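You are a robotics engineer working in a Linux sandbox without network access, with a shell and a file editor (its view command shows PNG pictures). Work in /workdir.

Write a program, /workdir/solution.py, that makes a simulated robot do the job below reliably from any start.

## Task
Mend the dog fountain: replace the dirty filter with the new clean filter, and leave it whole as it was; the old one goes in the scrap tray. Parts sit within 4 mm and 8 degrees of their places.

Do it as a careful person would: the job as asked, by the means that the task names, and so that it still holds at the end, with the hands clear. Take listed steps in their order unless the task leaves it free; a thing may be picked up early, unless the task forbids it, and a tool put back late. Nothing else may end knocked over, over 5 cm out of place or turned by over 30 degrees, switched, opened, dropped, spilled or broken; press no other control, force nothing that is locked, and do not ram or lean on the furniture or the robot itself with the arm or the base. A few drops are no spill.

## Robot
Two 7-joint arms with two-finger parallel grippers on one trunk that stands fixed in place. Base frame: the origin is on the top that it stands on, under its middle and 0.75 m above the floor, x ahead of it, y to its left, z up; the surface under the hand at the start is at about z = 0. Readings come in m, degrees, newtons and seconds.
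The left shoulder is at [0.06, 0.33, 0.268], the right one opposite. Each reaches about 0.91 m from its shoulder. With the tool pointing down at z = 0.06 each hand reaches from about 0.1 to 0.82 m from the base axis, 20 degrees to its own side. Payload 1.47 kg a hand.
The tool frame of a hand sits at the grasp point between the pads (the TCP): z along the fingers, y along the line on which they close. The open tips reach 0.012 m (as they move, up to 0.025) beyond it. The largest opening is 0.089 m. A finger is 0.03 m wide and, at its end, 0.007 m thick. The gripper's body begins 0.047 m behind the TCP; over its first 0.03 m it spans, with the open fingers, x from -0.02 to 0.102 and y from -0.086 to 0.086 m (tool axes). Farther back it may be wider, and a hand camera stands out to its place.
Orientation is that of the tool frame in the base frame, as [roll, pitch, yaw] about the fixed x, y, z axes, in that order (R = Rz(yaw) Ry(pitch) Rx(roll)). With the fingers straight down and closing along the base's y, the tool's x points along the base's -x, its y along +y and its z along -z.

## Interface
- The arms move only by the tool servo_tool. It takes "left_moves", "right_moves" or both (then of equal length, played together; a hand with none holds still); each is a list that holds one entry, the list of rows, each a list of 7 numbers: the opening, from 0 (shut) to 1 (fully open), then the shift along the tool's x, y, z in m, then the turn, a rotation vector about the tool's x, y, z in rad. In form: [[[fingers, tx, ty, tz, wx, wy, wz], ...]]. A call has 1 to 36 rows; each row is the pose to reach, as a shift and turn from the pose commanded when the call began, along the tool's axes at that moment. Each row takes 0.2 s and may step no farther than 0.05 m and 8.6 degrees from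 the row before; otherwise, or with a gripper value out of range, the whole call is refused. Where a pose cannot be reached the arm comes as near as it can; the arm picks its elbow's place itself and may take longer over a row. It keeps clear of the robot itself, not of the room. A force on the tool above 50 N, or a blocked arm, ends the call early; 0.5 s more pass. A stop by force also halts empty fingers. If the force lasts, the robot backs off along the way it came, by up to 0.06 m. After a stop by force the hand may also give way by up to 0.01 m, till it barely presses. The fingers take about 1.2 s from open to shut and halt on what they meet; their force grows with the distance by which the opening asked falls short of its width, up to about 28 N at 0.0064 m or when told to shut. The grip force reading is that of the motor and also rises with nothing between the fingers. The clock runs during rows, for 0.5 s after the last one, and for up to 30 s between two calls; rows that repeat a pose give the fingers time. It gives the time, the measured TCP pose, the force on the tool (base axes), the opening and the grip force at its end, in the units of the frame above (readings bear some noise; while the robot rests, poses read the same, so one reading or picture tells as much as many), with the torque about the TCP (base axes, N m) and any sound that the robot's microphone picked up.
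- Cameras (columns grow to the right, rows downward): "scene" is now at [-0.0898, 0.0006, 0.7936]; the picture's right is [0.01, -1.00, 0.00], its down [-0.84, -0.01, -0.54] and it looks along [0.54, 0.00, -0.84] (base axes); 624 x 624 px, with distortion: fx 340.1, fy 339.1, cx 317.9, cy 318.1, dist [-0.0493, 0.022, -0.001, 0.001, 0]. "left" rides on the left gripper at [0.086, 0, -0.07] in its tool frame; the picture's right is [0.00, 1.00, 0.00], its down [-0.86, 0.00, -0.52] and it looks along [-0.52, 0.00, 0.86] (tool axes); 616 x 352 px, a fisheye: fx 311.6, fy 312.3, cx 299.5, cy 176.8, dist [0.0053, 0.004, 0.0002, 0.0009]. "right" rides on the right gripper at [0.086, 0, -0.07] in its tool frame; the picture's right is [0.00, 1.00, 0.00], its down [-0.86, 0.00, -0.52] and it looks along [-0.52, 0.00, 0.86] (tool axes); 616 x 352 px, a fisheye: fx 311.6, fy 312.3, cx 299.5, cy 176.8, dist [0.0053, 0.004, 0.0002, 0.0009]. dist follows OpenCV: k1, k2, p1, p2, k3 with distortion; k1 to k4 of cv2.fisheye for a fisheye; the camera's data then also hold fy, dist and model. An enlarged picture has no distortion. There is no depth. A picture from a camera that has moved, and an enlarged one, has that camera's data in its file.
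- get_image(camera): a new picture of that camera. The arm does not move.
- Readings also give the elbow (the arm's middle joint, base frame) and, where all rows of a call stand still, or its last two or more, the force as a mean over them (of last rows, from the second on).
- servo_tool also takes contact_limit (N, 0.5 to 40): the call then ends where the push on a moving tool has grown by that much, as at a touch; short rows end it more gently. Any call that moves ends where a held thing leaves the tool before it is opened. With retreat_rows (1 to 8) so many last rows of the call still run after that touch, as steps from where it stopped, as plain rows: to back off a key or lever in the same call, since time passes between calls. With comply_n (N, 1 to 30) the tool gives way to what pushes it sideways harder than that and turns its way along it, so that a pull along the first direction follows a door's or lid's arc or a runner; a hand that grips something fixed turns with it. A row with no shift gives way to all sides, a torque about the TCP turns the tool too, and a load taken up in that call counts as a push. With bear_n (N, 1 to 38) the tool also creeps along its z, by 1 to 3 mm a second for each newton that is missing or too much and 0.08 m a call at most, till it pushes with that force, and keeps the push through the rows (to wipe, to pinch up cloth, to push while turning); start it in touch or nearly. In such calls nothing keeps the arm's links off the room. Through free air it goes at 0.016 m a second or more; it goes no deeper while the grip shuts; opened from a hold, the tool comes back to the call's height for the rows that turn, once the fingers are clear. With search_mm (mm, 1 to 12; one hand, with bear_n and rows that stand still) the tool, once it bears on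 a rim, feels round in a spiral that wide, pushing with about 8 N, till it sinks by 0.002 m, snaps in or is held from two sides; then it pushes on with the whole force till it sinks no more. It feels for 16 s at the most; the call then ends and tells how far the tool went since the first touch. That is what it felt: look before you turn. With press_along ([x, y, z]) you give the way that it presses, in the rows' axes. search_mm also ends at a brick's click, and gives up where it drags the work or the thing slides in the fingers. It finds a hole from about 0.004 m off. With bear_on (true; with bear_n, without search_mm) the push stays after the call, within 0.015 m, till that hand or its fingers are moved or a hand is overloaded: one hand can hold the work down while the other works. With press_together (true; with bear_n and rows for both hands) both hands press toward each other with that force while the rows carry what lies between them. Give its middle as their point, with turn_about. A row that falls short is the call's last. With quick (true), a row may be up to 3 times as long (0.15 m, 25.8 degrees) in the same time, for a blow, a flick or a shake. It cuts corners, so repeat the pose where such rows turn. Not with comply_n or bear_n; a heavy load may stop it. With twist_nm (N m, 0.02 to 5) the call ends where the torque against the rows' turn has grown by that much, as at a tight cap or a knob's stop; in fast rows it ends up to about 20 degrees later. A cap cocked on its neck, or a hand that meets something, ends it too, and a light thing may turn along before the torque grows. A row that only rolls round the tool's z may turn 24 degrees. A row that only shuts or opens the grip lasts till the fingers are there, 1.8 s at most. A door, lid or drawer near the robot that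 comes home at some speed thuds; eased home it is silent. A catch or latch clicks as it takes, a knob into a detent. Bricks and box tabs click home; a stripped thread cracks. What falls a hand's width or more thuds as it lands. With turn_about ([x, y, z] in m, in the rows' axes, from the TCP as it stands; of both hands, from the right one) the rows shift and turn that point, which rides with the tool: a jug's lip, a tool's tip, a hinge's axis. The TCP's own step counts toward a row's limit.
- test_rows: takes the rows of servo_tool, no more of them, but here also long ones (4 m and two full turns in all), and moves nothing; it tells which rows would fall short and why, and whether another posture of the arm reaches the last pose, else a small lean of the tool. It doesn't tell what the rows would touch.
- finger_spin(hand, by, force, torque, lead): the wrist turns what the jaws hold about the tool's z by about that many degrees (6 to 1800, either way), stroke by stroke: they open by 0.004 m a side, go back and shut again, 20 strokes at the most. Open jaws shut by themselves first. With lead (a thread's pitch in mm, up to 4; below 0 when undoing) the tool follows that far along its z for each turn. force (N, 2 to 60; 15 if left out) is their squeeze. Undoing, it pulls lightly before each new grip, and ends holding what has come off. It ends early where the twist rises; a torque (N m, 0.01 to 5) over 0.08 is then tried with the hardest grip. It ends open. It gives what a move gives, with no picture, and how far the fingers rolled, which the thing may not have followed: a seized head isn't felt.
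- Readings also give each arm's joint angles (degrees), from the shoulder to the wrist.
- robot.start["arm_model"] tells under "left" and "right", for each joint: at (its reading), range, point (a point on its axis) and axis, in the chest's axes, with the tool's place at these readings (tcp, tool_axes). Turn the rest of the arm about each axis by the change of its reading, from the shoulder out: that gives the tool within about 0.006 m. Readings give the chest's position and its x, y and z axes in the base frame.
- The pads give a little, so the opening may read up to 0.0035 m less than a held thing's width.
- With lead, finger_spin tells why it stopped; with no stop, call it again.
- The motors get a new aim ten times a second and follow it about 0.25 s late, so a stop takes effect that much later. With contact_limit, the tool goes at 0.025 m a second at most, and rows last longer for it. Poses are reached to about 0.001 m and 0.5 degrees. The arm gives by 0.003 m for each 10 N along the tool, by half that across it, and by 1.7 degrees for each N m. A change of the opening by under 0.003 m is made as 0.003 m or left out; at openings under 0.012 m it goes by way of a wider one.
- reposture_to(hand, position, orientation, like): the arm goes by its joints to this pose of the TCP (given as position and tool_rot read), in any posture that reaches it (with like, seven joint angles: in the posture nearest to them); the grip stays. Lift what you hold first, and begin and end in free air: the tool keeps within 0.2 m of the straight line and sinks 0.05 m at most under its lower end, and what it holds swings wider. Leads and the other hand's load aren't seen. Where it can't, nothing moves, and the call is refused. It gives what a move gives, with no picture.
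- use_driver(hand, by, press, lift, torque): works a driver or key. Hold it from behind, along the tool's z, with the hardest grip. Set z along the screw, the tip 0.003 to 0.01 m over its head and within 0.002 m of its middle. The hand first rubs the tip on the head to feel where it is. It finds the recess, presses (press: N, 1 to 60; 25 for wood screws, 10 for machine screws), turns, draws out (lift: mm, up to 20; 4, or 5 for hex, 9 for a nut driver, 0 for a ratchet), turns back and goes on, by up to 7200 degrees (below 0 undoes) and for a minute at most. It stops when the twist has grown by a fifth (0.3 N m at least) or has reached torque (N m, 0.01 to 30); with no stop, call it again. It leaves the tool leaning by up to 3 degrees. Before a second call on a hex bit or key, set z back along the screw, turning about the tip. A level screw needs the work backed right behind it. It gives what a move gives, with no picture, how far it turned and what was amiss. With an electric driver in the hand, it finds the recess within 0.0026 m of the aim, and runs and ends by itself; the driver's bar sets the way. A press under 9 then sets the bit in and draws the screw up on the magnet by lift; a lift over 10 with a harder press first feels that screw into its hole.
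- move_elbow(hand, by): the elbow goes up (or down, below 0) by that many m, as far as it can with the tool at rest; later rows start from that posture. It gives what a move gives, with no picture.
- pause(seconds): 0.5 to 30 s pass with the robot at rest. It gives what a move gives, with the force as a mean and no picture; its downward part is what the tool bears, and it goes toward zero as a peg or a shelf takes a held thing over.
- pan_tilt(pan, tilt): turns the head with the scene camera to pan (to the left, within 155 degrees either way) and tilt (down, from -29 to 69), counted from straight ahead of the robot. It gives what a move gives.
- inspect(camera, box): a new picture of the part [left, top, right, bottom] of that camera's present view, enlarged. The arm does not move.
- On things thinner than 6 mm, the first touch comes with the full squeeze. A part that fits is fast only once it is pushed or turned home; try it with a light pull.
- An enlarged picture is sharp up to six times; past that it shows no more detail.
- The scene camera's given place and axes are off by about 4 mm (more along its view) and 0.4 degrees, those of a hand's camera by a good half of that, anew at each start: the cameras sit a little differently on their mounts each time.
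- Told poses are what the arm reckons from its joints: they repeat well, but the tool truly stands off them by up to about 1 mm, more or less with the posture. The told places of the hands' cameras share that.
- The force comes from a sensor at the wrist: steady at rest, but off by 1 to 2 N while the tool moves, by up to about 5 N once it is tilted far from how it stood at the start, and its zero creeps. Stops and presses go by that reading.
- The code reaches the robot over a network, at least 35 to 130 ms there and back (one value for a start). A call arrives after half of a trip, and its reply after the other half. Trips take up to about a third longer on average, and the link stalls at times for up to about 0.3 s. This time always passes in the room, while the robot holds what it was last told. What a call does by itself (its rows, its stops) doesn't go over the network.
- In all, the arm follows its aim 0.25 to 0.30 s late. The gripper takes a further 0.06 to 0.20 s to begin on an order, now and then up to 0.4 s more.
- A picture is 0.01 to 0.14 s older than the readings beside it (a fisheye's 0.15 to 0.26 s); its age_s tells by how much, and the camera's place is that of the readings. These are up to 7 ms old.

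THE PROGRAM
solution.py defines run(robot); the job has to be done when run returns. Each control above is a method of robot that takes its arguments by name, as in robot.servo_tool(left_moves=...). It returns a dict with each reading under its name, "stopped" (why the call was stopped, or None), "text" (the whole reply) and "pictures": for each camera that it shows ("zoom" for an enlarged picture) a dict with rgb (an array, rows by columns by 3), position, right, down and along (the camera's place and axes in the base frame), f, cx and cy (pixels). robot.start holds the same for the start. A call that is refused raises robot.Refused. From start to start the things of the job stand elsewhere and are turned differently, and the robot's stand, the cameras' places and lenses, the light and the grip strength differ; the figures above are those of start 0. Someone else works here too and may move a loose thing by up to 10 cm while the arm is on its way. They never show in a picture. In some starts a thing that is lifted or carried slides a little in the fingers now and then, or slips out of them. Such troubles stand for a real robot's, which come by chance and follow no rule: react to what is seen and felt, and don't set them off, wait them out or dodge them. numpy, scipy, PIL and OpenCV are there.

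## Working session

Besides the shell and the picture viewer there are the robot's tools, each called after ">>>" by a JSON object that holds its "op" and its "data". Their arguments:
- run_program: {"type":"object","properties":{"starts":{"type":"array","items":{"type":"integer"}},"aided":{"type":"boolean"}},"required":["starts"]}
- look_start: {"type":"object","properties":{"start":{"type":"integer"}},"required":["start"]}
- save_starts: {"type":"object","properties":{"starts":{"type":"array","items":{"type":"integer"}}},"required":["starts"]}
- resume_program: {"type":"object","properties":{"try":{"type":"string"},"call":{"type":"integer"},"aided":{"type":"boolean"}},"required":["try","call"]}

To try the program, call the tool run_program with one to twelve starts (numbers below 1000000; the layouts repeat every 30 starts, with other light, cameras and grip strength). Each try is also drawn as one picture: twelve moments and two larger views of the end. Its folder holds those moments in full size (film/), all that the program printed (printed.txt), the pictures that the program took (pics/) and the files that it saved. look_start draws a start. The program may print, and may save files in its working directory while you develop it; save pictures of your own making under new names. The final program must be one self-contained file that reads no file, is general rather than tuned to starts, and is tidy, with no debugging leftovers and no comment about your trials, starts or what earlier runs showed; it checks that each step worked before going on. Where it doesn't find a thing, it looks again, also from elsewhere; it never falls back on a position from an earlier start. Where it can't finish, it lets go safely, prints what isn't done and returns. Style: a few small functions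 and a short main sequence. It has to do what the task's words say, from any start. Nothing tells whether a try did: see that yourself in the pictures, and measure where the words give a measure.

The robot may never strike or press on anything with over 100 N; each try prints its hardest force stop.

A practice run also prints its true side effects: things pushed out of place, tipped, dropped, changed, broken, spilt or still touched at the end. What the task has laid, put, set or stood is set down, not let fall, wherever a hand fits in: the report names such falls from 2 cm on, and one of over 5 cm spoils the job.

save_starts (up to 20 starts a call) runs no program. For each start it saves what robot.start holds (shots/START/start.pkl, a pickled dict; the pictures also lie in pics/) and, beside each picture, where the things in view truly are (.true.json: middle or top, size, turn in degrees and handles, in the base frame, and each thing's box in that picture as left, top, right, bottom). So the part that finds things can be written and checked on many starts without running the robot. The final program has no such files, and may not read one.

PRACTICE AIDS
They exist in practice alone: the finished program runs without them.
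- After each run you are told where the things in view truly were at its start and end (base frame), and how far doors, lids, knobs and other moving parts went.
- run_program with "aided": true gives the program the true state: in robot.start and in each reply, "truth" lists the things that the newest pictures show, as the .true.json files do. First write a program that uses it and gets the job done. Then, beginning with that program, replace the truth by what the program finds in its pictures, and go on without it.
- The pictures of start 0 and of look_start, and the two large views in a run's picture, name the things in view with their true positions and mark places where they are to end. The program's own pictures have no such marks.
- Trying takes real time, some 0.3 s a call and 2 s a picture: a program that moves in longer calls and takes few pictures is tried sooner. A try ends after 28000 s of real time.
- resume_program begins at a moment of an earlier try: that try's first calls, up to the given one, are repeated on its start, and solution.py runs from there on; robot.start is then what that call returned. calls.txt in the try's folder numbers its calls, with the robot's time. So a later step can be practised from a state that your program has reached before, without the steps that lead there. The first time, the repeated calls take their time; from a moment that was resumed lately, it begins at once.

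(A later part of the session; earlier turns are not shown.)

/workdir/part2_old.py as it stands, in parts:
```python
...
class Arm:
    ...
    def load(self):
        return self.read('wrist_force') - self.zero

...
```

View /workdir/pics/v.png

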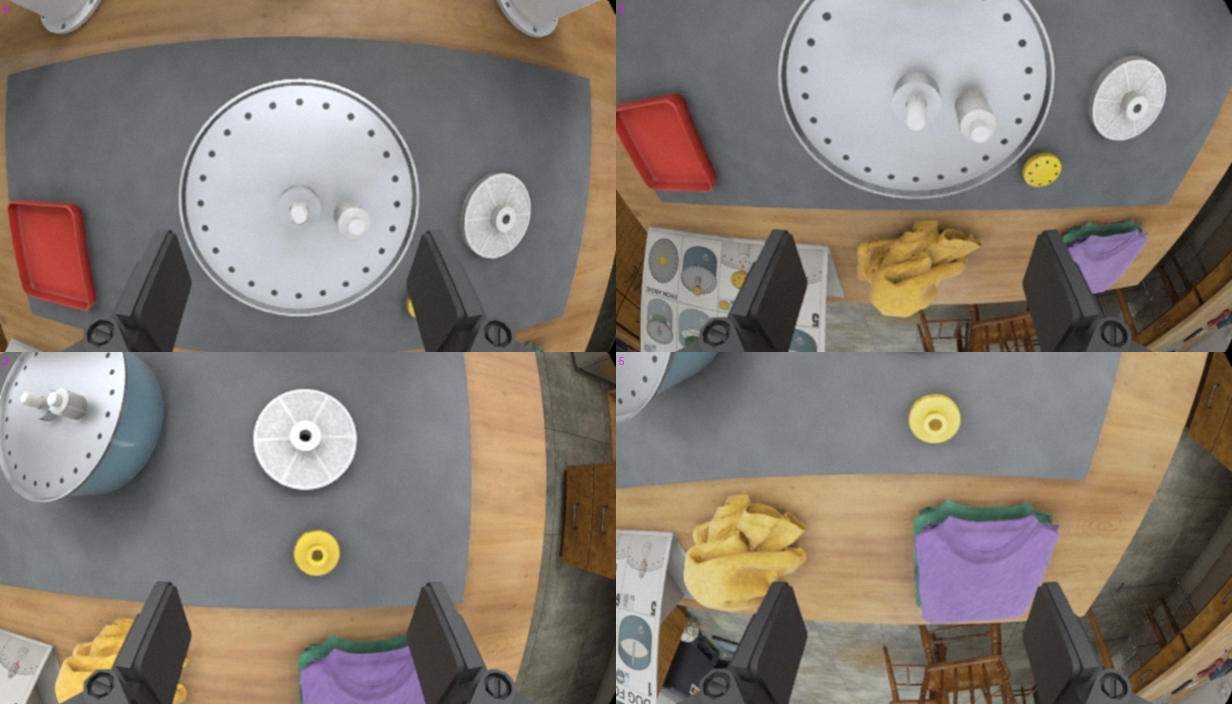

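```bash
cd /workdir && cat part1.py
```

```text
"""Replace the filter of a dog fountain.

The spout, the dish and the strainer come off the fountain's stem and wait on the board, the dirty filter
goes in the scrap tray, and everything goes back on the stem over the clean filter. Every part is found by
fitting a model of its edges to the pictures, and is threaded and pushed home by feel.
"""
from collections import namedtuple
from contextlib import contextmanager, suppress
from dataclasses import dataclass, replace

import cv2
import numpy as np
from scipy import ndimage
from scipy.optimize import least_squares
from scipy.spatial.transform import Rotation as Rot

MM = 0.001
UP = np.array([0.0, 0.0, 1.0])
LEVEL = np.array([1.0, 1.0, 0.0])

BOARD = 6 * MM          # top of the work board
STEM_TOP = 148 * MM     # the fountain's stem, over which the parts are threaded
TRAVEL = 230 * MM       # a hand at this height clears the whole fountain
FINGER = 25.3 * MM      # from the TCP to the shut fingertips
SPAN = 88.8 * MM        # the fingers' full opening
GIVE = 0.15 * MM        # how far a hand is moved for each newton of unwanted load


class Trouble(Exception):
    """A step did not work."""


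# ---------------------------------------------------------------------------------------------- the parts

# Colour tones, as weights of red, green and blue.
LIGHT, GREEN, YELLOW = np.array([[0.33, 0.34, 0.33], [-0.5, 1, -0.5], [0.5, 0.5, -1]])


def round_about(count, phase=0.0):
    """Cosines and sines of count evenly spread directions."""
    angles = (np.arange(count) + phase) * 2 * np.pi / count
    return zip(np.cos(angles), np.sin(angles))


def wall(radius, low, top, tone, count, x=0.0, y=0.0):
    """Edge points of a round wall: x, y, low and top in mm, the outward normal, and the tone that rises inward."""
    return [[x + radius * c, y + radius * s, low, top, c, s, *tone] for c, s in round_about(count, 0.5)]


def dots(count, orbit, radius, low, top):
    """Edge points of a ring of dark dots."""
    return [edge for c, s in round_about(count) for edge in wall(radius, low, top, -LIGHT, 6, orbit * c, orbit * s)]


def spokes(count, radii, half, top, tone):
    """Edge points on both sides of radial bars."""
    return [[r * c - side * half * s, r * s + side * half * c, top, top, -side * s, side * c, *tone]
            for c, s in round_about(count) for r in radii for side in (-1, 1)]


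def square(half, low, top, tone):
    """Edge points of a square wall."""
    return [[half * c - along * s, half * s + along * c, low, top, c, s, *tone]
            for c, s in round_about(4) for along in np.linspace(-0.8, 0.8, 12) * half]


def filter_edges(tone):
    return wall(55.4, 0, 12.5, tone, 72) + wall(6.5, 26, 26, -LIGHT, 24) + spokes(6, (30, 38, 46), 1.7, 12.5, LIGHT)


@dataclass(frozen=True, eq=False)
class Part:
    """What a part looks like and how it is handled; mm, degrees and newtons."""
    name: str
    edges: list
    radius: float
    face: float         # height of its main outline over its foot
    period: float       # the turn after which it looks the same
    seat: float = 6     # height of its foot when it is in its place
    width: float = 32   # where it is gripped
    grip: float = 0     # height of the fingertips over its foot
    lean: float = 0     # of the hand; a lean lets the stem pass the palm
    top: float = 0      # for a push fit, the height of the face on which it is pressed home


HEAD = Part('spout head', dots(8, 18.1, 1.73, 22.9, 23.3) + wall(24.6, 13.3, 20, YELLOW, 12), 25, 22, 45,
            seat=154.5, width=50, grip=1, top=23)
TUBE = Part('spout tube', wall(12, 0, 30, LIGHT, 40), 12, 30, 0, seat=124, width=24, grip=8, top=40)
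DISH = Part('drinking dish', dots(24, 80, 2.6, 4.5, 5), 97, 5, 15, seat=104, grip=6)
STRAINER = Part('hair strainer', wall(59.7, 0, 4, GREEN, 72) + wall(6.5, 20, 20, -LIGHT, 24)
                + spokes(12, (44.5, 55.5), 1, 4, GREEN), 60, 4, 30, seat=82, grip=10, lean=25)
DIRTY = Part('dirty filter', filter_edges(YELLOW), 55, 12.5, 60, seat=56, grip=17.8, lean=25)
CLEAN = Part('clean filter', filter_edges(LIGHT), 55, 12.5, 60, seat=56, grip=17.8, lean=25)
BOWL = Part('bowl', wall(91.9, 97.5, 97.5, LIGHT, 96), 92, 97.5, 0)
TRAY = Part('scrap tray', square(75, 8, 25, -GREEN), 106, 25, 90)

TUBE_LENGTH = (HEAD.seat - TUBE.seat) * MM  # what the tube adds below the head
TRAY_FLOOR = 4 * MM

# ------------------------------------------------------------------------------------------------- seeing

# foot: the middle of a part's underside; turn: its rotation; match: the share of its edges that a picture bears out.
Pose = namedtuple('Pose', 'foot turn match', defaults=[0.0])
SEEN = 0.45


class View:
    """A picture and the camera that took it, corrected by a shift and a turn."""

    def __init__(self, picture, shift=0.0, turn=Rot.identity()):
        self.lens, self.rgb = picture, picture['rgb'].astype(np.float32)
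        self.eye = picture['position'] + shift
        self.axes = turn.apply([picture['right'], picture['down'], picture['along']])

    def pixels(self, points):
        """Where points of the base frame lie in the picture."""
        lens, k = self.lens, self.lens['dist']
        x, y, z = np.moveaxis((points - self.eye) @ self.axes.T, -1, 0)
        off_axis = np.hypot(x, y) + 1e-12
        angle = np.arctan2(off_axis, z)
        if lens['model'] == 'fisheye':
            x, y = np.array([x, y]) * angle * np.polyval([*k[::-1], 1], angle ** 2) / off_axis
        else:
            x, y = np.array([x, y]) * np.tan(np.minimum(angle, 1.1)) / off_axis
            rr = x * x + y * y
            scale = np.polyval([k[4], k[1], k[0], 1], rr) + 2 * (k[2] * y + k[3] * x)
            x, y = x * scale + k[3] * rr, y * scale + k[2] * rr
        return np.stack([lens['f'] * x + lens['cx'], lens['fy'] * y + lens['cy']], -1)

    def colours(self, pixels):
        """The colours at a 2-d array of pixel places, NaN outside the picture."""
        return cv2.remap(self.rgb, pixels.astype(np.float32), None, cv2.INTER_LINEAR, borderValue=(np.nan,) * 3)


def turned(axis, degrees):
    return Rot.from_euler(axis, degrees, degrees=True)


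def yaw_of(turn):
    return turn.as_euler('xyz', degrees=True)[2]


def tilt_of(turn):
    return np.degrees(np.arccos(min(turn.apply(UP)[2], 1.0)))


def apart(place, other):
    """The level distance between places."""
    return np.linalg.norm((place - other) * LEVEL, axis=-1)


def best(poses):
    return max(poses, key=lambda pose: pose.match)


def guesses(view, part, near, span):
    """The three level poses within span of near, and as high, at which the part's main outline matches best."""
    edges = np.array([edge for edge in part.edges if abs(edge[3] - part.face) < 4])
    step = float(np.clip(part.radius / 35, 1, 1.5))
    size, border = 2 * int(span / MM / step) + 1, int(part.radius / step) + 2
    line = (np.arange(size + 2 * border) - size // 2 - border) * step * MM
    feet = near + np.stack(np.meshgrid(line, line, 0.0, indexing='ij'), -1)[:, :, 0]
    image = cv2.GaussianBlur(view.colours(view.pixels(feet + UP * part.face * MM)), None, 0.9)
    tones, tone_of = np.unique(edges[:, 6:], axis=0, return_inverse=True)
    slopes = np.array([np.gradient(image @ tone) / (image.mean(-1) + 30) for tone in tones], np.float32)
    slopes = np.nan_to_num(slopes / (np.linalg.norm(slopes, axis=1, keepdims=True) + 0.02))
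    yaws = np.linspace(-0.5, 0.5, int(np.radians(part.period) * part.radius / step / 2) + 2)[1:] * part.period
    scores = np.zeros((len(yaws), size, size), np.float32)
    for score, yaw in zip(scores, yaws):
        spin = turned('z', yaw).as_matrix()[:2, :2].T
        cells = np.rint(edges[:, :2] @ spin / step).astype(int) + border
        for (i, j), (nx, ny), tone in zip(cells, (edges[:, 4:6] @ spin).tolist(), tone_of.ravel()):
            score -= nx * slopes[tone, 0, i:i + size, j:j + size] + ny * slopes[tone, 1, i:i + size, j:j + size]
    top = scores.max(0)
    peaks = np.argwhere(top == ndimage.maximum_filter(top, 7))
    peaks = peaks[np.argsort(-top[tuple(peaks.T)])[:3]]
    return [Pose(feet[i + border, j + border], turned('z', yaws[scores[:, i, j].argmax()])) for i, j in peaks]


def edge_offsets(view, pixels, normals, tones, reach):
    """How many pixels along each normal the edge of that tone lies, and how clear it is (0 to 1)."""
    along = np.arange(-reach - 1.5, reach + 1.6, 0.5)
    colours = view.colours(pixels[:, None] + along[:, None] * normals[:, None])
    level = np.einsum('nsc,nc->ns', colours, tones)
    fall = np.nan_to_num((level[:, :-4] - level[:, 4:]) / (colours.mean((1, 2))[:, None] + 30))
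    along = along[2:-2]
    at = 1 + np.argmax((np.cbrt(fall) * (1 - 0.3 * (along / reach) ** 2))[:, 1:-1], axis=1)
    before, peak, after = (fall[np.arange(len(at)), at + k] for k in (-1, 0, 1))
    between = np.clip((after - before) / np.maximum(2 * peak - before - after, 1e-6), -2, 2)
    return along[at] + 0.25 * between, np.clip(peak / 0.04 - 0.3, 0, 1)


def refined(view, part, pose, free, reach):
    """One round of fitting a pose to the edges that lie within reach pixels of it."""
    edges = np.array(part.edges)
    axes = np.eye(6)[['xyzXYZ'.index(name) for name in free]]
    eye = pose.turn.inv().apply(view.eye - pose.foot) / MM
    facing = ((eye[:2] - edges[:, :2]) * edges[:, 4:6]).sum(1) > 0
    points = np.c_[edges[:, :2], np.where(facing, edges[:, 2], edges[:, 3])] * MM

    def changed(change):
        shift, spin = np.split(change @ axes, 2)
        return pose.foot + shift * MM, Rot.from_rotvec(spin, degrees=True) * pose.turn

    def gaps(change):
        foot, turn = changed(change)
        return ((view.pixels(foot + turn.apply(points)) - pixels) * normals).sum(1) - offsets

    pixels = view.pixels(pose.foot + pose.turn.apply(points))
    tangents = view.pixels(pose.foot + pose.turn.apply(points + np.cross(UP, edges[:, 4:7] * LEVEL) * 1e-5)) - pixels
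    normals = tangents[:, ::-1] * [-1, 1] / np.linalg.norm(tangents, axis=1, keepdims=True)
    offsets, clear = edge_offsets(view, pixels, normals, edges[:, 6:], reach)
    change = least_squares(lambda change: np.r_[clear * gaps(change), 0.05 * change], np.zeros(len(free)),
                           loss='cauchy', f_scale=reach / 6, max_nfev=12).x
    return Pose(*changed(change), np.mean(clear * (abs(gaps(change)) < 0.9)))


def fitted(view, part, pose, free='xyzZ'):
    """The pose fitted to the part's edges; free names the shifts (x, y, z) and turns (X, Y, Z) that may change."""
    for reach in (5, 3, 2, 1.5):
        pose = refined(view, part, pose, free, reach)
    return pose


def locate(view, part, near, span, free='xyzZ'):
    """The best pose of a part that stands within span of near."""
    return best(fitted(view, part, guess, free) for guess in guesses(view, part, near, span))


def in_fingers(view, part, pose):
    """The pose of a held part, which may have slid or swung a little from the given one."""
    pivot = pose.foot + pose.turn.apply(UP) * (part.grip + 7) * MM
    swings = [turned('y', angle) for angle in (0, -5, 5, -11, 11)]
    found = best(fitted(view, part, Pose(pivot + swing.apply(pose.foot - pivot) - UP * slide * MM, swing * pose.turn),
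                        'xyzXYZ') for slide in (0, 3, 7) for swing in swings)
    swung = tilt_of(found.turn * pose.turn.inv()) > 2
    return found if swung else fitted(view, part, Pose(found.foot, pose.turn))
```

```bash
cd /workdir && cat part2.py; cat build.sh; cat debug.py
```

```text
# ------------------------------------------------------------------------------------------------- moving

def attitude(lean=0.0):
    """Fingers down and closing along y, with the hand's camera on the robot's side and raised by lean."""
    return turned('y', 180 + lean)


class Arm:
    """One arm, with its camera and the part that it holds."""

    def __init__(self, robot, side):
        self.robot, self.side, self.outward = robot, side, 1 if side == 'left' else -1
        self.opening, self.zero = SPAN, np.zeros(3)
        self.camera = Pose(np.zeros(3), Rot.identity())  # how the camera is off, in the tool frame
        self.part = self.hold = None                     # the held part, and its pose in the tool frame
        self.read(robot.start)

    def read(self, reply):
        self.place, angles, self.force, self.width = (
            np.array(reply[f'{self.side}_{name}']) for name in ('position', 'tool_rot', 'wrist_force', 'width'))
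        self.turn = turned('xyz', angles)

    def look(self):
        picture = self.robot.get_image(camera=self.side)['pictures'][self.side]
        return View(picture, self.turn.apply(self.camera.foot), self.turn * self.camera.turn * self.turn.inv())

    def play(self, shift, spin=np.zeros(3), gently=False):
        """Shift and spin the tool, in base axes; a gentle move ends at a touch."""
        whole = self.turn.inv().apply([shift, spin]).ravel()
        steps = max(np.linalg.norm(shift) / (0.004 if gently else 0.025), np.degrees(np.linalg.norm(spin)) / 7)
        count = min(int(steps) + 1, 35)
        rows = [[self.opening / SPAN, *(whole * row / count).tolist()] for row in range(1, count + 1)]
        options = {'contact_limit': 5} if gently else {}
        try:
            reply = self.robot.servo_tool(**{self.side + '_moves': [rows + rows[-1:] * (count > 1)]}, **options)
        except self.robot.Refused as refusal:
            raise Trouble(f'the {self.side} arm refused a move: {refusal}')
        self.read(reply)
        if self.part and ('left the tool' in reply['text'] or abs(self.width / MM - self.part.width) > 5):
            raise Trouble(f'the {self.part.name} is not in the fingers')

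    def go(self, place, turn=None, gently=False):
        """Move through what should be free air, and make up for any miss."""
        turn = self.turn if turn is None else turn
        for careful in (gently, True):
            shift, spin = place - self.place, (turn * self.turn.inv()).as_rotvec()
            if np.linalg.norm(shift) > 0.5 * MM or np.linalg.norm(spin) > np.radians(0.4):
                self.play(shift, spin, careful)
        if np.linalg.norm(place - self.place) > 4 * MM:
            raise Trouble(f'the {self.side} hand cannot get to {np.round(place, 2)}')

    def travel(self, place, turn, height=TRAVEL):
        """Rise clear of everything and cross over to above a place."""
        if self.place[2] < TRAVEL - 5 * MM:
            self.go(self.place * LEVEL + UP * TRAVEL)
        self.go(place * LEVEL + UP * height, turn)

    def fingers(self, opening):
        self.opening = opening
        self.play(np.zeros(3))

    def tare(self):
        self.zero = self.force

    def slide(self, height, force):
        """Move the tool up or down to a height by feel, giving way to side loads; False if it meets the force."""
        start, way = self.place, np.sign(height - self.place[2])
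        for step in range(int(abs(height - self.place[2]) / MM + force) + 10):
            left, load = way * (height - self.place[2]), self.force - self.zero
            if left <= 0 or -way * load[2] >= force:
                break
            if step % 6 == 3 and left > 12 * MM and np.linalg.norm(load) < 3:
                self.play(way * UP * (left - 8 * MM), gently=True)
            else:
                self.play((load * GIVE + 0.4 * (start - self.place)) * LEVEL + way * UP * MM)
        return left <= 0

    def holds(self, part, pose):
        back = self.turn.inv()
        self.part, self.hold = part, Pose(back.apply(pose.foot - self.place), back * pose.turn)

    def held(self):
        """The pose of the held part."""
        return Pose(self.place + self.turn.apply(self.hold.foot), self.turn * self.hold.turn)

    def check_hold(self):
        """See how the part now sits in the fingers, which hide too much of the tube for that; gives the view."""
        view = self.look()
        if self.part is not TUBE:
            pose = in_fingers(view, self.part, self.held())
            if pose.match > SEEN:
                self.holds(self.part, pose)
        return view

    def aim(self, foot, turn):
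        """The tool's place and rotation that give the held part this pose."""
        tool_turn = turn * self.hold.turn.inv()
        return foot - tool_turn.apply(self.hold.foot), tool_turn

    def slide_foot(self, height, force):
        return self.slide(self.place[2] + height - self.held().foot[2], force)

    def let_go(self):
        """Give way until the hand bears next to nothing, open the fingers and rise clear."""
        self.part = None
        for _ in range(8):
            if np.linalg.norm(self.force - self.zero) > 2.5:
                self.play((self.force - self.zero) * GIVE)
        self.fingers(min(self.width + 20 * MM, SPAN))
        self.go(self.place + UP * 50 * MM)


# ------------------------------------------------------------------------------------------------ the job

class Bench:
    """The two arms, and what is known of the things on the board."""

    def __init__(self, robot):
        self.robot, self.left, self.right = robot, Arm(robot, 'left'), Arm(robot, 'right')
        self.axis = np.array([0.36, 0.0, 0.0])  # of the fountain; until that is found, straight ahead
        self.where = {}                         # the last known pose of each thing
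        self.home = {}                          # the yaw that each part had in the fountain

    def other(self, arm):
        return self.right if arm is self.left else self.left

    def rest(self, arm):
        """Take a hand out of the way, to its own side of the fountain."""
        arm.opening = SPAN
        arm.travel(self.axis + [0.04, 0.3 * arm.outward, 0.0], attitude(25), 0.27)

    # Finding things.

    def survey(self):
        """Find the fountain, the clean filter and the tray, and calibrate the hand cameras."""
        views = [View(picture) for picture in self.robot.start['pictures'].values()]
        for part, height, aside in ((HEAD, HEAD.seat * MM, 0.0), (CLEAN, BOARD, 0.3), (TRAY, BOARD, -0.3)):
            guess = Pose(self.axis + [0.0, aside, height], Rot.identity(), SEEN)
            self.where[part] = best([guess] + [locate(view, part, guess.foot, 0.25, 'xyZ') for view in views])
        self.rest(self.right)
        self.axis = self.find(self.left, HEAD).foot * LEVEL
        for arm, part in ((self.left, CLEAN), (self.right, TRAY)):
            self.calibrate(arm)
            self.find(arm, part)
            self.rest(arm)
        for part in (TUBE, DISH, STRAINER, DIRTY):
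            self.where[part] = Pose(self.axis + UP * part.seat * MM, Rot.identity())

    def calibrate(self, arm):
        """Correct a hand's camera so that the dish is level, at its height, and in one place from two sides."""
        rows, wanted = [], []
        for yaw in (75 * arm.outward, 0):
            arm.travel(self.axis, turned('z', yaw) * attitude(25), 0.25)
            view = arm.look()
            dish = best(locate(view, DISH, self.axis + UP * (DISH.seat + off) * MM, 0.12) for off in range(-10, 11, 5))
            dish = fitted(view, DISH, dish, 'xyzXYZ')
            if dish.match < SEEN:
                raise Trouble('the drinking dish is not to be seen')
            tilt = Rot.from_rotvec(np.cross(dish.turn.apply(UP), UP))
            rows.append(np.c_[arm.turn.as_matrix(), -np.eye(3)[:, :2]])
            wanted.append(UP * DISH.seat * MM - view.eye - tilt.apply(dish.foot - view.eye))
        found = np.linalg.lstsq(np.vstack(rows), np.hstack(wanted), rcond=None)[0]
        arm.camera = Pose(found[:3], arm.turn.inv() * tilt * arm.turn)
        self.axis = np.r_[found[3:], 0.0]

    def in_fountain(self, part):
        return apart(self.where[part].foot, self.axis) < 5 * MM

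    def sight_fountain(self, view, bases=(DISH, BOWL)):
        """Note where a view shows the fountain to be, with the parts that are in it."""
        for base in bases:
            pose = locate(view, base, self.axis + UP * base.seat * MM, 0.12)
            if pose.match > SEEN and abs(pose.foot[2] - base.seat * MM) < 3 * MM:
                for part in filter(self.in_fountain, self.where):
                    last = self.where[part]
                    self.where[part] = last._replace(foot=pose.foot * LEVEL + last.foot * UP)
                self.axis = pose.foot * LEVEL
                return

    def sight(self, view, part, span, places=()):
        """Look for a part within span of some places or its last known one; notes and gives its pose if it shows."""
        last = self.where[part]
        if part is TUBE and self.in_fountain(TUBE):  # white on steel: the dish under it shows better
            self.sight_fountain(view, [DISH])
            return self.where[TUBE]
        pose = best(locate(view, part, place, span) for place in places or [last.foot])
        tilted = fitted(view, part, pose, 'xyzXYZ')
        if part is not TUBE and tilt_of(tilted.turn) > 3 and tilted.match > pose.match + 0.1:
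            pose = tilted
        if pose.match < (0.7 if part is TUBE else SEEN):
            return None
        twist = yaw_of(pose.turn) - yaw_of(last.turn)
        twist = part.period * round(twist / part.period) if part.period else twist
        self.where[part] = pose._replace(turn=pose.turn * turned('z', -twist))
        return self.where[part]

    def find(self, arm, part):
        """Look for a part from above its last known place, and then all over the hand's side, at any height."""
        last = self.where[part].foot
        middles = [last] + [self.axis + [0.04, aside * arm.outward, 0.0] for aside in (0.18, 0.0, 0.36)]
        heights = np.arange(BOARD, part.seat * MM + 0.06, 0.008)
        looks = [(last, last[2] + np.array([0, -5, 5]) * MM, 0.12)] + [(middle, heights, 0.2) for middle in middles]
        for middle, heights, span in looks:
            with suppress(Trouble):
                arm.travel(middle, attitude(25), 0.27)
            if self.sight(arm.look(), part, span, [middle * LEVEL + UP * height for height in heights]):
                return self.where[part]
        raise Trouble(f'the {part.name} is not to be seen')

    def free_spot(self, arm, part):
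        """The place on the hand's side of the fountain that is in easy reach and has the most room for a part."""
        far = (210 - max(part.radius, 50)) * MM
        spots = self.axis + np.mgrid[-far:far:0.005, 0.16:0.4:0.005, 0:1].reshape(3, -1).T * [1, arm.outward, 0]
        spots += [0.03, 0.0, BOARD]
        taken = [(pose.foot, thing.radius) for thing, pose in self.where.items() if thing is not part]
        room = np.min([apart(spots, foot) - (radius + part.radius) * MM
                       for foot, radius in taken + [(self.axis, DISH.radius)]], axis=0)
        reach = apart(spots, np.array([0.06, 0.33 * arm.outward, 0.0]))
        unfit = (reach < (0.21 if part.lean else 0.275)) | (apart(spots, self.axis) < 0.2)
        return spots[np.argmax(np.minimum(room, 0.06) - 0.05 * apart(spots, self.axis) - unfit)]

    # Handling parts.

    def grip(self, part):
        """The tool's place and rotation for gripping a part, such that in the fountain the fingers close along y."""
        pose = self.where[part]
        turn = pose.turn * turned('z', -self.home.get(part, yaw_of(pose.turn))) * attitude(part.lean)
        aside = 4 * MM if part.lean else 0.0
        return pose.foot + pose.turn.apply(UP) * part.grip * MM + turn.apply([aside, 0, -FINGER]), turn

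    @contextmanager
    def held_down(self, arm):
        """Keep the fountain from rising for a while, with shut fingers just over the side of the dish."""
        beside, above = (self.axis + [0.0, aside * arm.outward, 0.14] for aside in (0.2, 0.088))
        arm.opening = 0.0
        arm.travel(beside, turned('x', -45 * arm.outward) * attitude())
        try:
            for place in (beside, above, above - UP * 10 * MM):
                arm.go(place, gently=True)
            yield
        finally:
            arm.go(beside, gently=True)
            self.rest(arm)

    def grasp(self, arm, part):
        """Grip a part, watching it all the way down."""
        arm.opening = (part.width + 20) * MM
        place, turn = self.grip(part)
        arm.travel(place, turn, max(TRAVEL, place[2] + 70 * MM))
        for height, leeway in ((70, 15), (30, 5), (0, 4)):
            before, (place, turn) = self.where[part], self.grip(part)
            arm.go(place + UP * height * MM, turn, gently=True)
            pose = self.sight(arm.look(), part, 0.03)
            if not pose or np.linalg.norm(pose.foot - before.foot) > leeway * MM:
                raise Trouble(f'the {part.name} has moved')
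        arm.go(*self.grip(part), gently=True)
        self.home.setdefault(part, yaw_of(pose.turn))
        arm.tare()
        arm.fingers(0.0)
        arm.holds(part, pose)

    def lift(self, arm):
        """Draw the held part off the stem, or up from the board."""
        part = arm.part
        clear = STEM_TOP + 8 * MM + TUBE_LENGTH * (part is HEAD)
        if not arm.slide_foot(min(clear, arm.held().foot[2] + 0.11), 14):
            raise Trouble(f'the {part.name} does not come off')

    def take(self, arm, part):
        """Find a part and lift it; for a fit so tight that it might lift the fountain, the other hand helps."""
        arm.travel(self.axis, attitude(25))
        self.sight_fountain(arm.look())
        self.find(arm, part)
        self.grasp(arm, part)
        if part.top and not arm.slide(arm.place[2] + 12 * MM, 16):
            arm.let_go()
            with self.held_down(self.other(arm)):
                self.grasp(arm, part)
                arm.slide(arm.place[2] + 12 * MM, 36)
        self.lift(arm)

    def set_down(self, arm, spot):
        """Set the held part down on a level place; the head may have the tube under it."""
        part, turn = arm.part, turned('z', yaw_of(arm.held().turn))
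        levels = [spot[2] + TUBE_LENGTH] * (part is HEAD) + [spot[2]]
        arm.travel(*arm.aim(spot, turn))
        arm.check_hold()
        arm.go(*arm.aim(spot * LEVEL + UP * (levels[0] + 40 * MM), turn), gently=True)
        arm.check_hold()
        arm.go(*arm.aim(spot * LEVEL + UP * (levels[0] + 12 * MM), turn), gently=True)
        arm.tare()
        level = next((level for level in levels if not arm.slide_foot(level - 6 * MM, 4)), None)
        if level is None or arm.held().foot[2] > level + 8 * MM:
            raise Trouble(f'the {part.name} finds no level place')
        self.where[part] = Pose(spot * LEVEL + UP * level, turn)
        arm.let_go()
        return self.sight(arm.look(), part, 0.05) or self.find(arm, part)

    def park(self, arm):
        """Set the held part aside on the board."""
        spot = self.free_spot(arm, arm.part)
        mark = replace(arm.part)
        self.where[mark] = Pose(spot, Rot.identity())  # stays if the spot turns out to be taken
        self.set_down(arm, spot)
        del self.where[mark]

    def scrap(self, arm):
        """Lay the held filter in the middle of the tray."""
        beside = self.where[TRAY].foot - [0.0, 0.16 * arm.outward, 0.0]
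        arm.travel(beside, arm.turn, 0.27)
        tray = self.sight(arm.look(), TRAY, 0.12) or self.where[TRAY]
        pose = self.set_down(arm, tray.foot * LEVEL + UP * (BOARD + TRAY_FLOOR))
        if apart(pose.foot, self.find(arm, TRAY).foot) > 25 * MM or tilt_of(pose.turn) > 5:
            raise Trouble('the dirty filter does not lie in the tray')

    def thread(self, arm):
        """Thread the held part on the stem, feeling round if it does not enter; a loose part ends just over its seat."""
        part, turn = arm.part, turned('z', self.home[arm.part])
        mouth = STEM_TOP + TUBE_LENGTH * (part is HEAD)
        entry, end, push = (12, part.seat - 4, 24) if part.top else (6, part.seat + 3, 3)
        arm.travel(*arm.aim(self.axis, turn))
        arm.check_hold()
        arm.go(*arm.aim(self.axis + UP * (mouth + 10 * MM), turn), gently=True)
        offsets = [(0, 0)] + [(r * x, r * y) for r, count in ((1.5, 6), (2.8, 12)) for x, y in round_about(count)]
        for x, y in offsets:
            self.sight_fountain(arm.check_hold(), [DISH] if part.top else [])
            arm.go(*arm.aim(self.axis + [x * MM, y * MM, mouth + 3 * MM], turn), gently=True)
            arm.tare()
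            if arm.slide_foot(mouth - 4 * MM, 7) and arm.slide_foot((part.seat + 7.5) * MM, entry):
                arm.slide_foot(end * MM, push)
                self.where[part] = Pose(self.axis + UP * part.seat * MM, turn)
                return
            self.lift(arm)
        raise Trouble(f'the {part.name} does not go on the stem')

    def press(self, arm, part):
        """Press a push fit home with shut fingertips."""
        home = (part.seat + part.top) * MM + FINGER
        arm.fingers(0.0)
        arm.go(self.axis + UP * (home + 10 * MM), attitude(), gently=True)
        arm.tare()
        arm.slide(home - 5 * MM, 38)
        miss = arm.place[2] - home
        arm.let_go()
        arm.fingers(SPAN)
        if abs(miss) > 3 * MM:
            raise Trouble(f'the {part.name} does not go home')

    def fit(self, arm):
        """Put the held part in its place in the fountain."""
        part = arm.part
        self.thread(arm)
        arm.let_go()
        if part.top:
            self.press(arm, part)
        view = arm.look()
        self.sight_fountain(view)
        pose = self.sight(view, part, 0.03) or self.find(arm, part)
        if not self.in_fountain(part) or abs(pose.foot[2] / MM - part.seat) > 2.5 or tilt_of(pose.turn) > 4:
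            raise Trouble(f'the {part.name} does not sit in its place')

    def free_hand(self, arm):
        """After a mishap, lay aside what the hand holds, or at least lower it until it is borne, and let go."""
        if arm.part:
            self.where[arm.part] = arm.held()
            with suppress(Trouble):
                self.lift(arm)
                self.park(arm)
        with suppress(Trouble):
            if arm.part:
                arm.slide_foot(-4 * MM, 4)
        with suppress(Trouble):
            arm.let_go()
            self.rest(arm)

    def move(self, arm, part, put):
        """Take a part and put it in its next place, starting over after a mishap."""
        for _ in range(4):
            try:
                self.rest(self.other(arm))
                self.take(arm, part)
                return put(arm)
            except Trouble as trouble:
                last = trouble
                self.free_hand(arm)
        raise last


def run(robot):
    bench = Bench(robot)
    left, right = bench.left, bench.right
    undone = ['taking the fountain apart', 'scrapping the dirty filter', 'fitting the clean filter',
              'putting the fountain together']
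    try:
        bench.survey()
        bench.move(left, HEAD, bench.park)
        tube_stayed = bench.where[HEAD].foot[2] < BOARD + TUBE_LENGTH / 2
        stack = [(left, TUBE)] * int(tube_stayed) + [(right, DISH), (right, STRAINER)]
        for arm, part in stack:
            bench.move(arm, part, bench.park)
        del undone[0]
        bench.move(right, DIRTY, bench.scrap)
        del undone[0]
        bench.home[CLEAN] = bench.home[DIRTY]
        bench.where[CLEAN] = Pose(bench.where[CLEAN].foot, turned('z', bench.home[DIRTY]))
        bench.move(left, CLEAN, bench.fit)
        del undone[0]
        for arm, part in stack[::-1] + [(left, HEAD)]:
            bench.move(arm, part, bench.fit)
    except Trouble as trouble:
        print(f'Stopped because {trouble}. Not done: {", ".join(undone)}.')
    for arm in (left, right):
        with suppress(Trouble):
            bench.rest(arm)
#!/bin/bash
cd /workdir
cat part1.py part2.py > main.py
if [ "$1" = debug ]; then cat main.py debug.py > solution.py; else cp main.py solution.py; fi
python -c "import solution" && wc -l solution.py


# ---- development only
import pickle, time, traceback
np.set_printoptions(linewidth=200, suppress=True, precision=1)
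_LOG, _ST = [], dict(truth={}, t=0, n=0, pic=None)
def _p(*a): print(f"[{_ST['n']} {_ST['t']:.0f}s]", *a)
def _err(part, pose):
    t = _ST['truth'].get('dog fountain' if part is BOWL else part.name)
    if not t or not pose: return ''
    c = pose.foot + pose.turn.apply(UP) * t['size'][2] / 2
    return f"err {(c - t['centre']) * 1000} tt {t['tilt']}"
def _fmt(pose): return 'None' if not pose else f"{pose.foot * 1000} yaw {yaw_of(pose.turn):.0f} tilt {tilt_of(pose.turn):.1f} m {pose.match:.2f}"
class _Spy:
    def __init__(s, robot): s.r, s.start, s.Refused = robot, robot.start, robot.Refused
    def __getattr__(s, name):
        def call(**kw):
            r = getattr(s.r, name)(**kw); _ST['n'] += 1; _ST['t'] = r.get('time', _ST['t'])
            if name == 'get_image':
                _ST['truth'] = {t['name']: t for t in r.get('truth', [])}
                _LOG.append(dict(tag=f"{_ST['n']}", side=kw['camera'], pic=r['pictures'][kw['camera']], truth=_ST['truth']))
            else:
                h = 'left' if 'left_moves' in kw else 'right'
                notes = [x[:150] for x in r['text'].split('\n') if 'heard' in x or 'reach' in x or 'left the' in x]
                if r['stopped']: notes.append(r['stopped'][:110])
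                _TR.write(f"{_ST['n']} {_ST['t']:.1f} {h[0]} {np.array(r[h + '_position']) * 1000} {r[h + '_tool_rot']} F {r[h + '_wrist_force']} w {r[h + '_width']} {'G' if kw.get('contact_limit') else ''} {notes or ''}\n")
                if notes: _p('  !', h[0], np.array(r[h + '_position']) * 1000, notes)
            return r
        return call
def _wrap(cls, name, before=None, after=None):
    f = getattr(cls, name)
    def g(*a, **k):
        if before: before(*a, **k)
        r = f(*a, **k)
        if after: after(r, *a, **k)
        return r
    setattr(cls, name, g)
_in_fingers, _locate = in_fingers, locate
def in_fingers(view, part, pose):
    r = _in_fingers(view, part, pose)
    _p('  hold', part.name, f"#{len(_LOG) - 1}", 'moved', (r.foot - pose.foot) * 1000, f"{np.degrees((r.turn * pose.turn.inv()).magnitude()):.1f}deg", f"m {r.match:.2f}", _err(part, r)); return r
def locate(view, part, near, span, free='xyzZ'):
    r = _locate(view, part, near, span, free); _ST.setdefault('loc', []).append((part, r)); return r
def _sight(r, s, view, part, span, places=()):
    b = max((p for q, p in _ST['loc']), key=lambda p: p.match, default=None); _ST['loc'] = []
    _p('  sight', part.name, f"#{len(_LOG) - 1}", _fmt(r) if r else 'NONE ' + _fmt(b), _err(part, r))
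def _stem(r, s, view, bases=1):
    if bases: _p('  axis', f"#{len(_LOG) - 1}", s.axis[:2] * 1000, [(q.name[:4], f'{p.match:.2f}', f'{p.foot[2] * 1000:.1f}') for q, p in _ST['loc']], _ST['truth'].get('dog fountain', {}).get('centre'))
def _clear(*a, **k): _ST['loc'] = []
_wrap(Bench, 'sight', _clear, _sight); _wrap(Bench, 'sight_fountain', _clear, _stem)
_wrap(Bench, 'move', lambda s, arm, part, put: _p('MOVE', arm.side, part.name, put.__name__))
_wrap(Bench, 'calibrate', None, lambda r, s, arm: _p('camera', arm.side, arm.camera.foot * 1000, arm.camera.turn.as_rotvec(degrees=True) * 10, 'axis', s.axis * 1000))
_wrap(Bench, 'free_spot', None, lambda r, s, arm, part: _p('  spot', r * 1000))
_wrap(Arm, 'slide', None, lambda r, s, h, f: _p('  slide', s.side[0], round(h * 1000, 1), f, r, s.place * 1000, 'load', s.force - s.zero, 'foot', s.part and round(s.held().foot[2] * 1000, 1)))
Trouble.__init__ = lambda s, m: (_p('TROUBLE', m), Exception.__init__(s, m))[1]
_run = run
def run(robot):
    global _TR
    import sys
    _TR = open('trace.txt', 'w'); out, sys.stdout = sys.stdout, open('debug.txt', 'w')
    try: _run(_Spy(robot))
    except Exception: traceback.print_exc(file=sys.stdout)
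    finally:
        sys.stdout.close(); sys.stdout = out; _TR.close(); pickle.dump(_LOG, open('log.pkl', 'wb'))
        lines = open('debug.txt').read().split('\n')
        print('\n'.join([l[:160] for l in lines if 'TROUBLE' in l or not l.startswith('[')][-12:]), f"end {_ST['n']} calls {_ST['t']:.0f}s")
```

```bash
cd /workdir && ls runs | tail -30 && ls runs/027_start36 && cat runs/027_start36/printed.txt | tail -20; grep -l "left the tool\|not in the fingers" runs/*/debug.txt runs/*/printed.txt 2>/dev/null; cat t_drop.py; cat show.py
```

```text
013_start6
014_start11
014_start18
014_start6
015_start1
015_start6
016_start1
016_start6
017_start6
018_start6
019_start6
020_start6
021_start6
022_start6
023_start6
024_start32
024_start37
024_start41
024_start48
025_start41
026_start41
027_start30
027_start33
027_start34
027_start35
027_start36
027_start38
027_start39
027_start40
028_start36
calls.txt
debug.txt
film
film.png
log.pkl
pics
printed.txt
solution.py
trace.txt
[159 181s] TROUBLE the spout tube is not in the fingers
[160 182s] TROUBLE the spout tube is not in the fingers
[161 182s] TROUBLE the spout tube is not in the fingers
[180 205s] TROUBLE the spout tube has moved
[196 230s] TROUBLE the spout tube has moved
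[215 254s] TROUBLE the spout tube has moved
Stopped because the spout tube has moved. Not done: taking the fountain apart, scrapping the dirty filter, fitting the clean filter, putting the fountain togeth
 end 221 calls 261s
runs/024_start41/debug.txt
runs/027_start36/debug.txt
runs/027_start39/debug.txt
runs/005_start0/printed.txt
runs/024_start41/printed.txt
runs/027_start36/printed.txt
runs/027_start39/printed.txt

def run(robot):
    import pickle
    log = []
    bench = Bench(robot); a = bench.left; a.opening = 0.0
    bench.axis = np.array([0.336, 0.0, 0.0])
    def shots(c):
        a.opening = SPAN
        for dx, dy, lean in ((0, 0, 25), (0.0, 0.1, 25), (0, 0, -10)):
            a.travel(c + [dx, dy, 0], attitude(lean), 0.25)
            r = robot.get_image(camera='left')
            log.append(dict(tag='', side='left', pic=r['pictures']['left'], truth={t['name']: t for t in r['truth']}))
        print([t for t in r['truth'] if 'spout' in t['name']])
    a.travel(bench.axis + [0.02, 0.04, 0], attitude(20)); a.fingers(0.06); robot.pause(seconds=2)
    shots(bench.axis)
    bench.where[HEAD] = Pose(np.array([0.477, 0.159, 0.006]), Rot.identity())
    bench.find(a, HEAD); bench.grasp(a, HEAD); bench.lift(a); a.part = None
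    a.travel(np.array([0.48, 0.25, 0]), attitude(20), 0.15); a.fingers(0.08); robot.pause(seconds=2)
    shots(np.array([0.48, 0.25, 0]))
    pickle.dump(log, open('log.pkl', 'wb'))
import sys, pickle, numpy as np, cv2
from PIL import Image, ImageDraw
def sheet(ims, labels, cols, out):
    w=max(i.shape[1] for i in ims); h=max(i.shape[0] for i in ims)
    M=Image.new('RGB',(w*cols,h*((len(ims)+cols-1)//cols)))
    for k,(a,l) in enumerate(zip(ims,labels)):
        im=Image.fromarray(np.ascontiguousarray(a)).convert('RGB'); ImageDraw.Draw(im).text((3,3),str(l),fill=(255,0,255)); M.paste(im,(w*(k%cols),h*(k//cols)))
    M.save(out)
if __name__=='__main__':
    L=pickle.load(open(f'runs/{sys.argv[1]}/log.pkl','rb'))
    idx=[int(x) for x in sys.argv[2:]]
    sheet([L[i]['pic']['rgb'] for i in idx],[f"{i} {L[i]['tag']}" for i in idx],2,'pics/v.png')
```

```bash
cd /workdir && python - <<'E'
import pickle,glob
s=pickle.load(open(glob.glob('shots/*/start.pkl')[0],'rb'))
for side in ('left','right'):
    m=s['arm_model'][side]
    print(side, m.keys() if isinstance(m,dict) else type(m))
    print(m)
E
grep -h -B6 -A12 "not in the fingers" runs/027_start36/debug.txt | cut -c1-220 | head -60
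```

```text
left dict_keys(['at', 'range', 'point', 'axis', 'slides', 'tcp', 'tool_axes'])
{'at': [62.36, -27.59, -23.18, 111.85, -10.51, 93.75, -139.1], 'range': [[-175.0, 175.0], [-116.0, 118.0], [-175.0, 175.0], [-3.0, 181.0], [-175.0, 175.0], [-95.0, 178.0], [-175.0, 175.0]], 'point': [[0.06, 0.33, 0.0], [0.06, 0.33, 0.0], [-0.003, 0.4502, 0.2597], [0.0352, 0.4219, 0.2821], [0.2991, 0.2122, 0.3805], [0.2991, 0.2122, 0.3805], [0.3565, 0.1624, 0.2835]], 'axis': [[0.0, 0.0, -1.0], [0.8858, 0.464, 0.0], [0.2149, -0.4103, -0.8863], [0.6525, 0.7355, -0.1823], [-0.7544, 0.6531, -0.0653], [0.6545, 0.756, -0.0002], [0.0002, 0.0001, 1.0]], 'slides': [False, False, False, False, False, False, False], 'tcp': [0.3565, 0.1624, 0.1337], 'tool_axes': [[-1.0, -0.0003, 0.0002], [-0.0003, 1.0, -0.0001], [-0.0002, -0.0001, -1.0]]}
right dict_keys(['at', 'range', 'point', 'axis', 'slides', 'tcp', 'tool_axes'])
{'at': [67.8, -31.74, -27.48, 118.7, -14.24, 90.16, -135.98], 'range': [[-175.0, 175.0], [-116.0, 118.0], [-175.0, 175.0], [-3.0, 181.0], [-175.0, 175.0], [-95.0, 178.0], [-175.0, 175.0]], 'point': [[0.06, -0.33, 0.0], [0.06, -0.33, 0.0], [0.0018, -0.4727, 0.2492], [0.0392, -0.4452, 0.2737], [0.2988, -0.2212, 0.3492], [0.2988, -0.2212, 0.3492], [0.3537, -0.1688, 0.2521]], 'axis': [[0.0, 0.0, 1.0], [-0.9258, 0.3779, 0.0], [-0.1988, -0.487, 0.8505], [-0.6731, 0.6986, 0.2427], [0.7203, 0.6937, 0.0009], [-0.6937, 0.7203, -0.0033], [0.001, -0.0037, -1.0]], 'slides': [False, False, False, False, False, False, False], 'tcp': [0.3538, -0.1694, 0.1023], 'tool_axes': [[-1.0, 0.0018, -0.001], [0.0018, 1.0, -0.0037], [0.001, -0.0037, -1.0]]}
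[125 144s]   sight spout tube #19 [334.9   1.4 124. ] yaw 0 tilt 0.0 m 0.00 
[133 152s]   ! l [335.2   0.1 166.2] ['heard: pop']
[140 159s]   slide l 169.3 16 True [335.2  -0.1 171.2] load [-0.1  0.2  0. ] foot 137.9
[153 170s]   slide l 189.3 14 True [334.8   0.1 190. ] load [ 0.1  0.1 -0.2] foot 156.7
[153 170s]   spot [499.9 256.4   6. ]
[159 181s]   ! l [499.9 254.5 155.4] ['heard: thud', 'stopped in row 18 (left hand): the held thing left the tool; the commanded pose is now the measured one', 'stopped in row 18 (left hand): the held thing left the tool
[159 181s] TROUBLE the spout tube is not in the fingers
[160 182s] TROUBLE the spout tube is not in the fingers
[161 182s] TROUBLE the spout tube is not in the fingers
[172 196s]   axis #21 [335.5   1.2] [('drin', '1.00', '103.9')] None
[175 200s]   sight spout tube #22 [466.2 196.1 135.2] yaw 0 tilt 0.0 m 0.71 
[180 205s]   sight spout tube #23 NONE [438.1 180.5 139.9] yaw -0 tilt 0.0 m 0.43 
[180 205s] TROUBLE the spout tube has moved
[189 217s]   axis #24 [336.3   1.1] [('drin', '1.00', '104.8')] None
[192 221s]   sight spout tube #25 NONE [452.3 172.8 140.5] yaw -1 tilt 0.0 m 0.63 
[193 221s]   sight spout tube #26 [377.2 252.   43.5] yaw 0 tilt 0.0 m 0.75 
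[196 230s]   sight spout tube #27 NONE [351.4 256.2  49.8] yaw -0 tilt 0.0 m 0.58 
[196 230s] TROUBLE the spout tube has moved
[208 244s]   axis #28 [335.9   1.3] [('drin', '1.00', '104.0')] None
[211 248s]   sight spout tube #29 [363.9 255.8  79.2] yaw 0 tilt 0.0 m 0.75 
[215 254s]   sight spout tube #30 NONE [348.  256.9  59.1] yaw -0 tilt 0.0 m 0.54 
```

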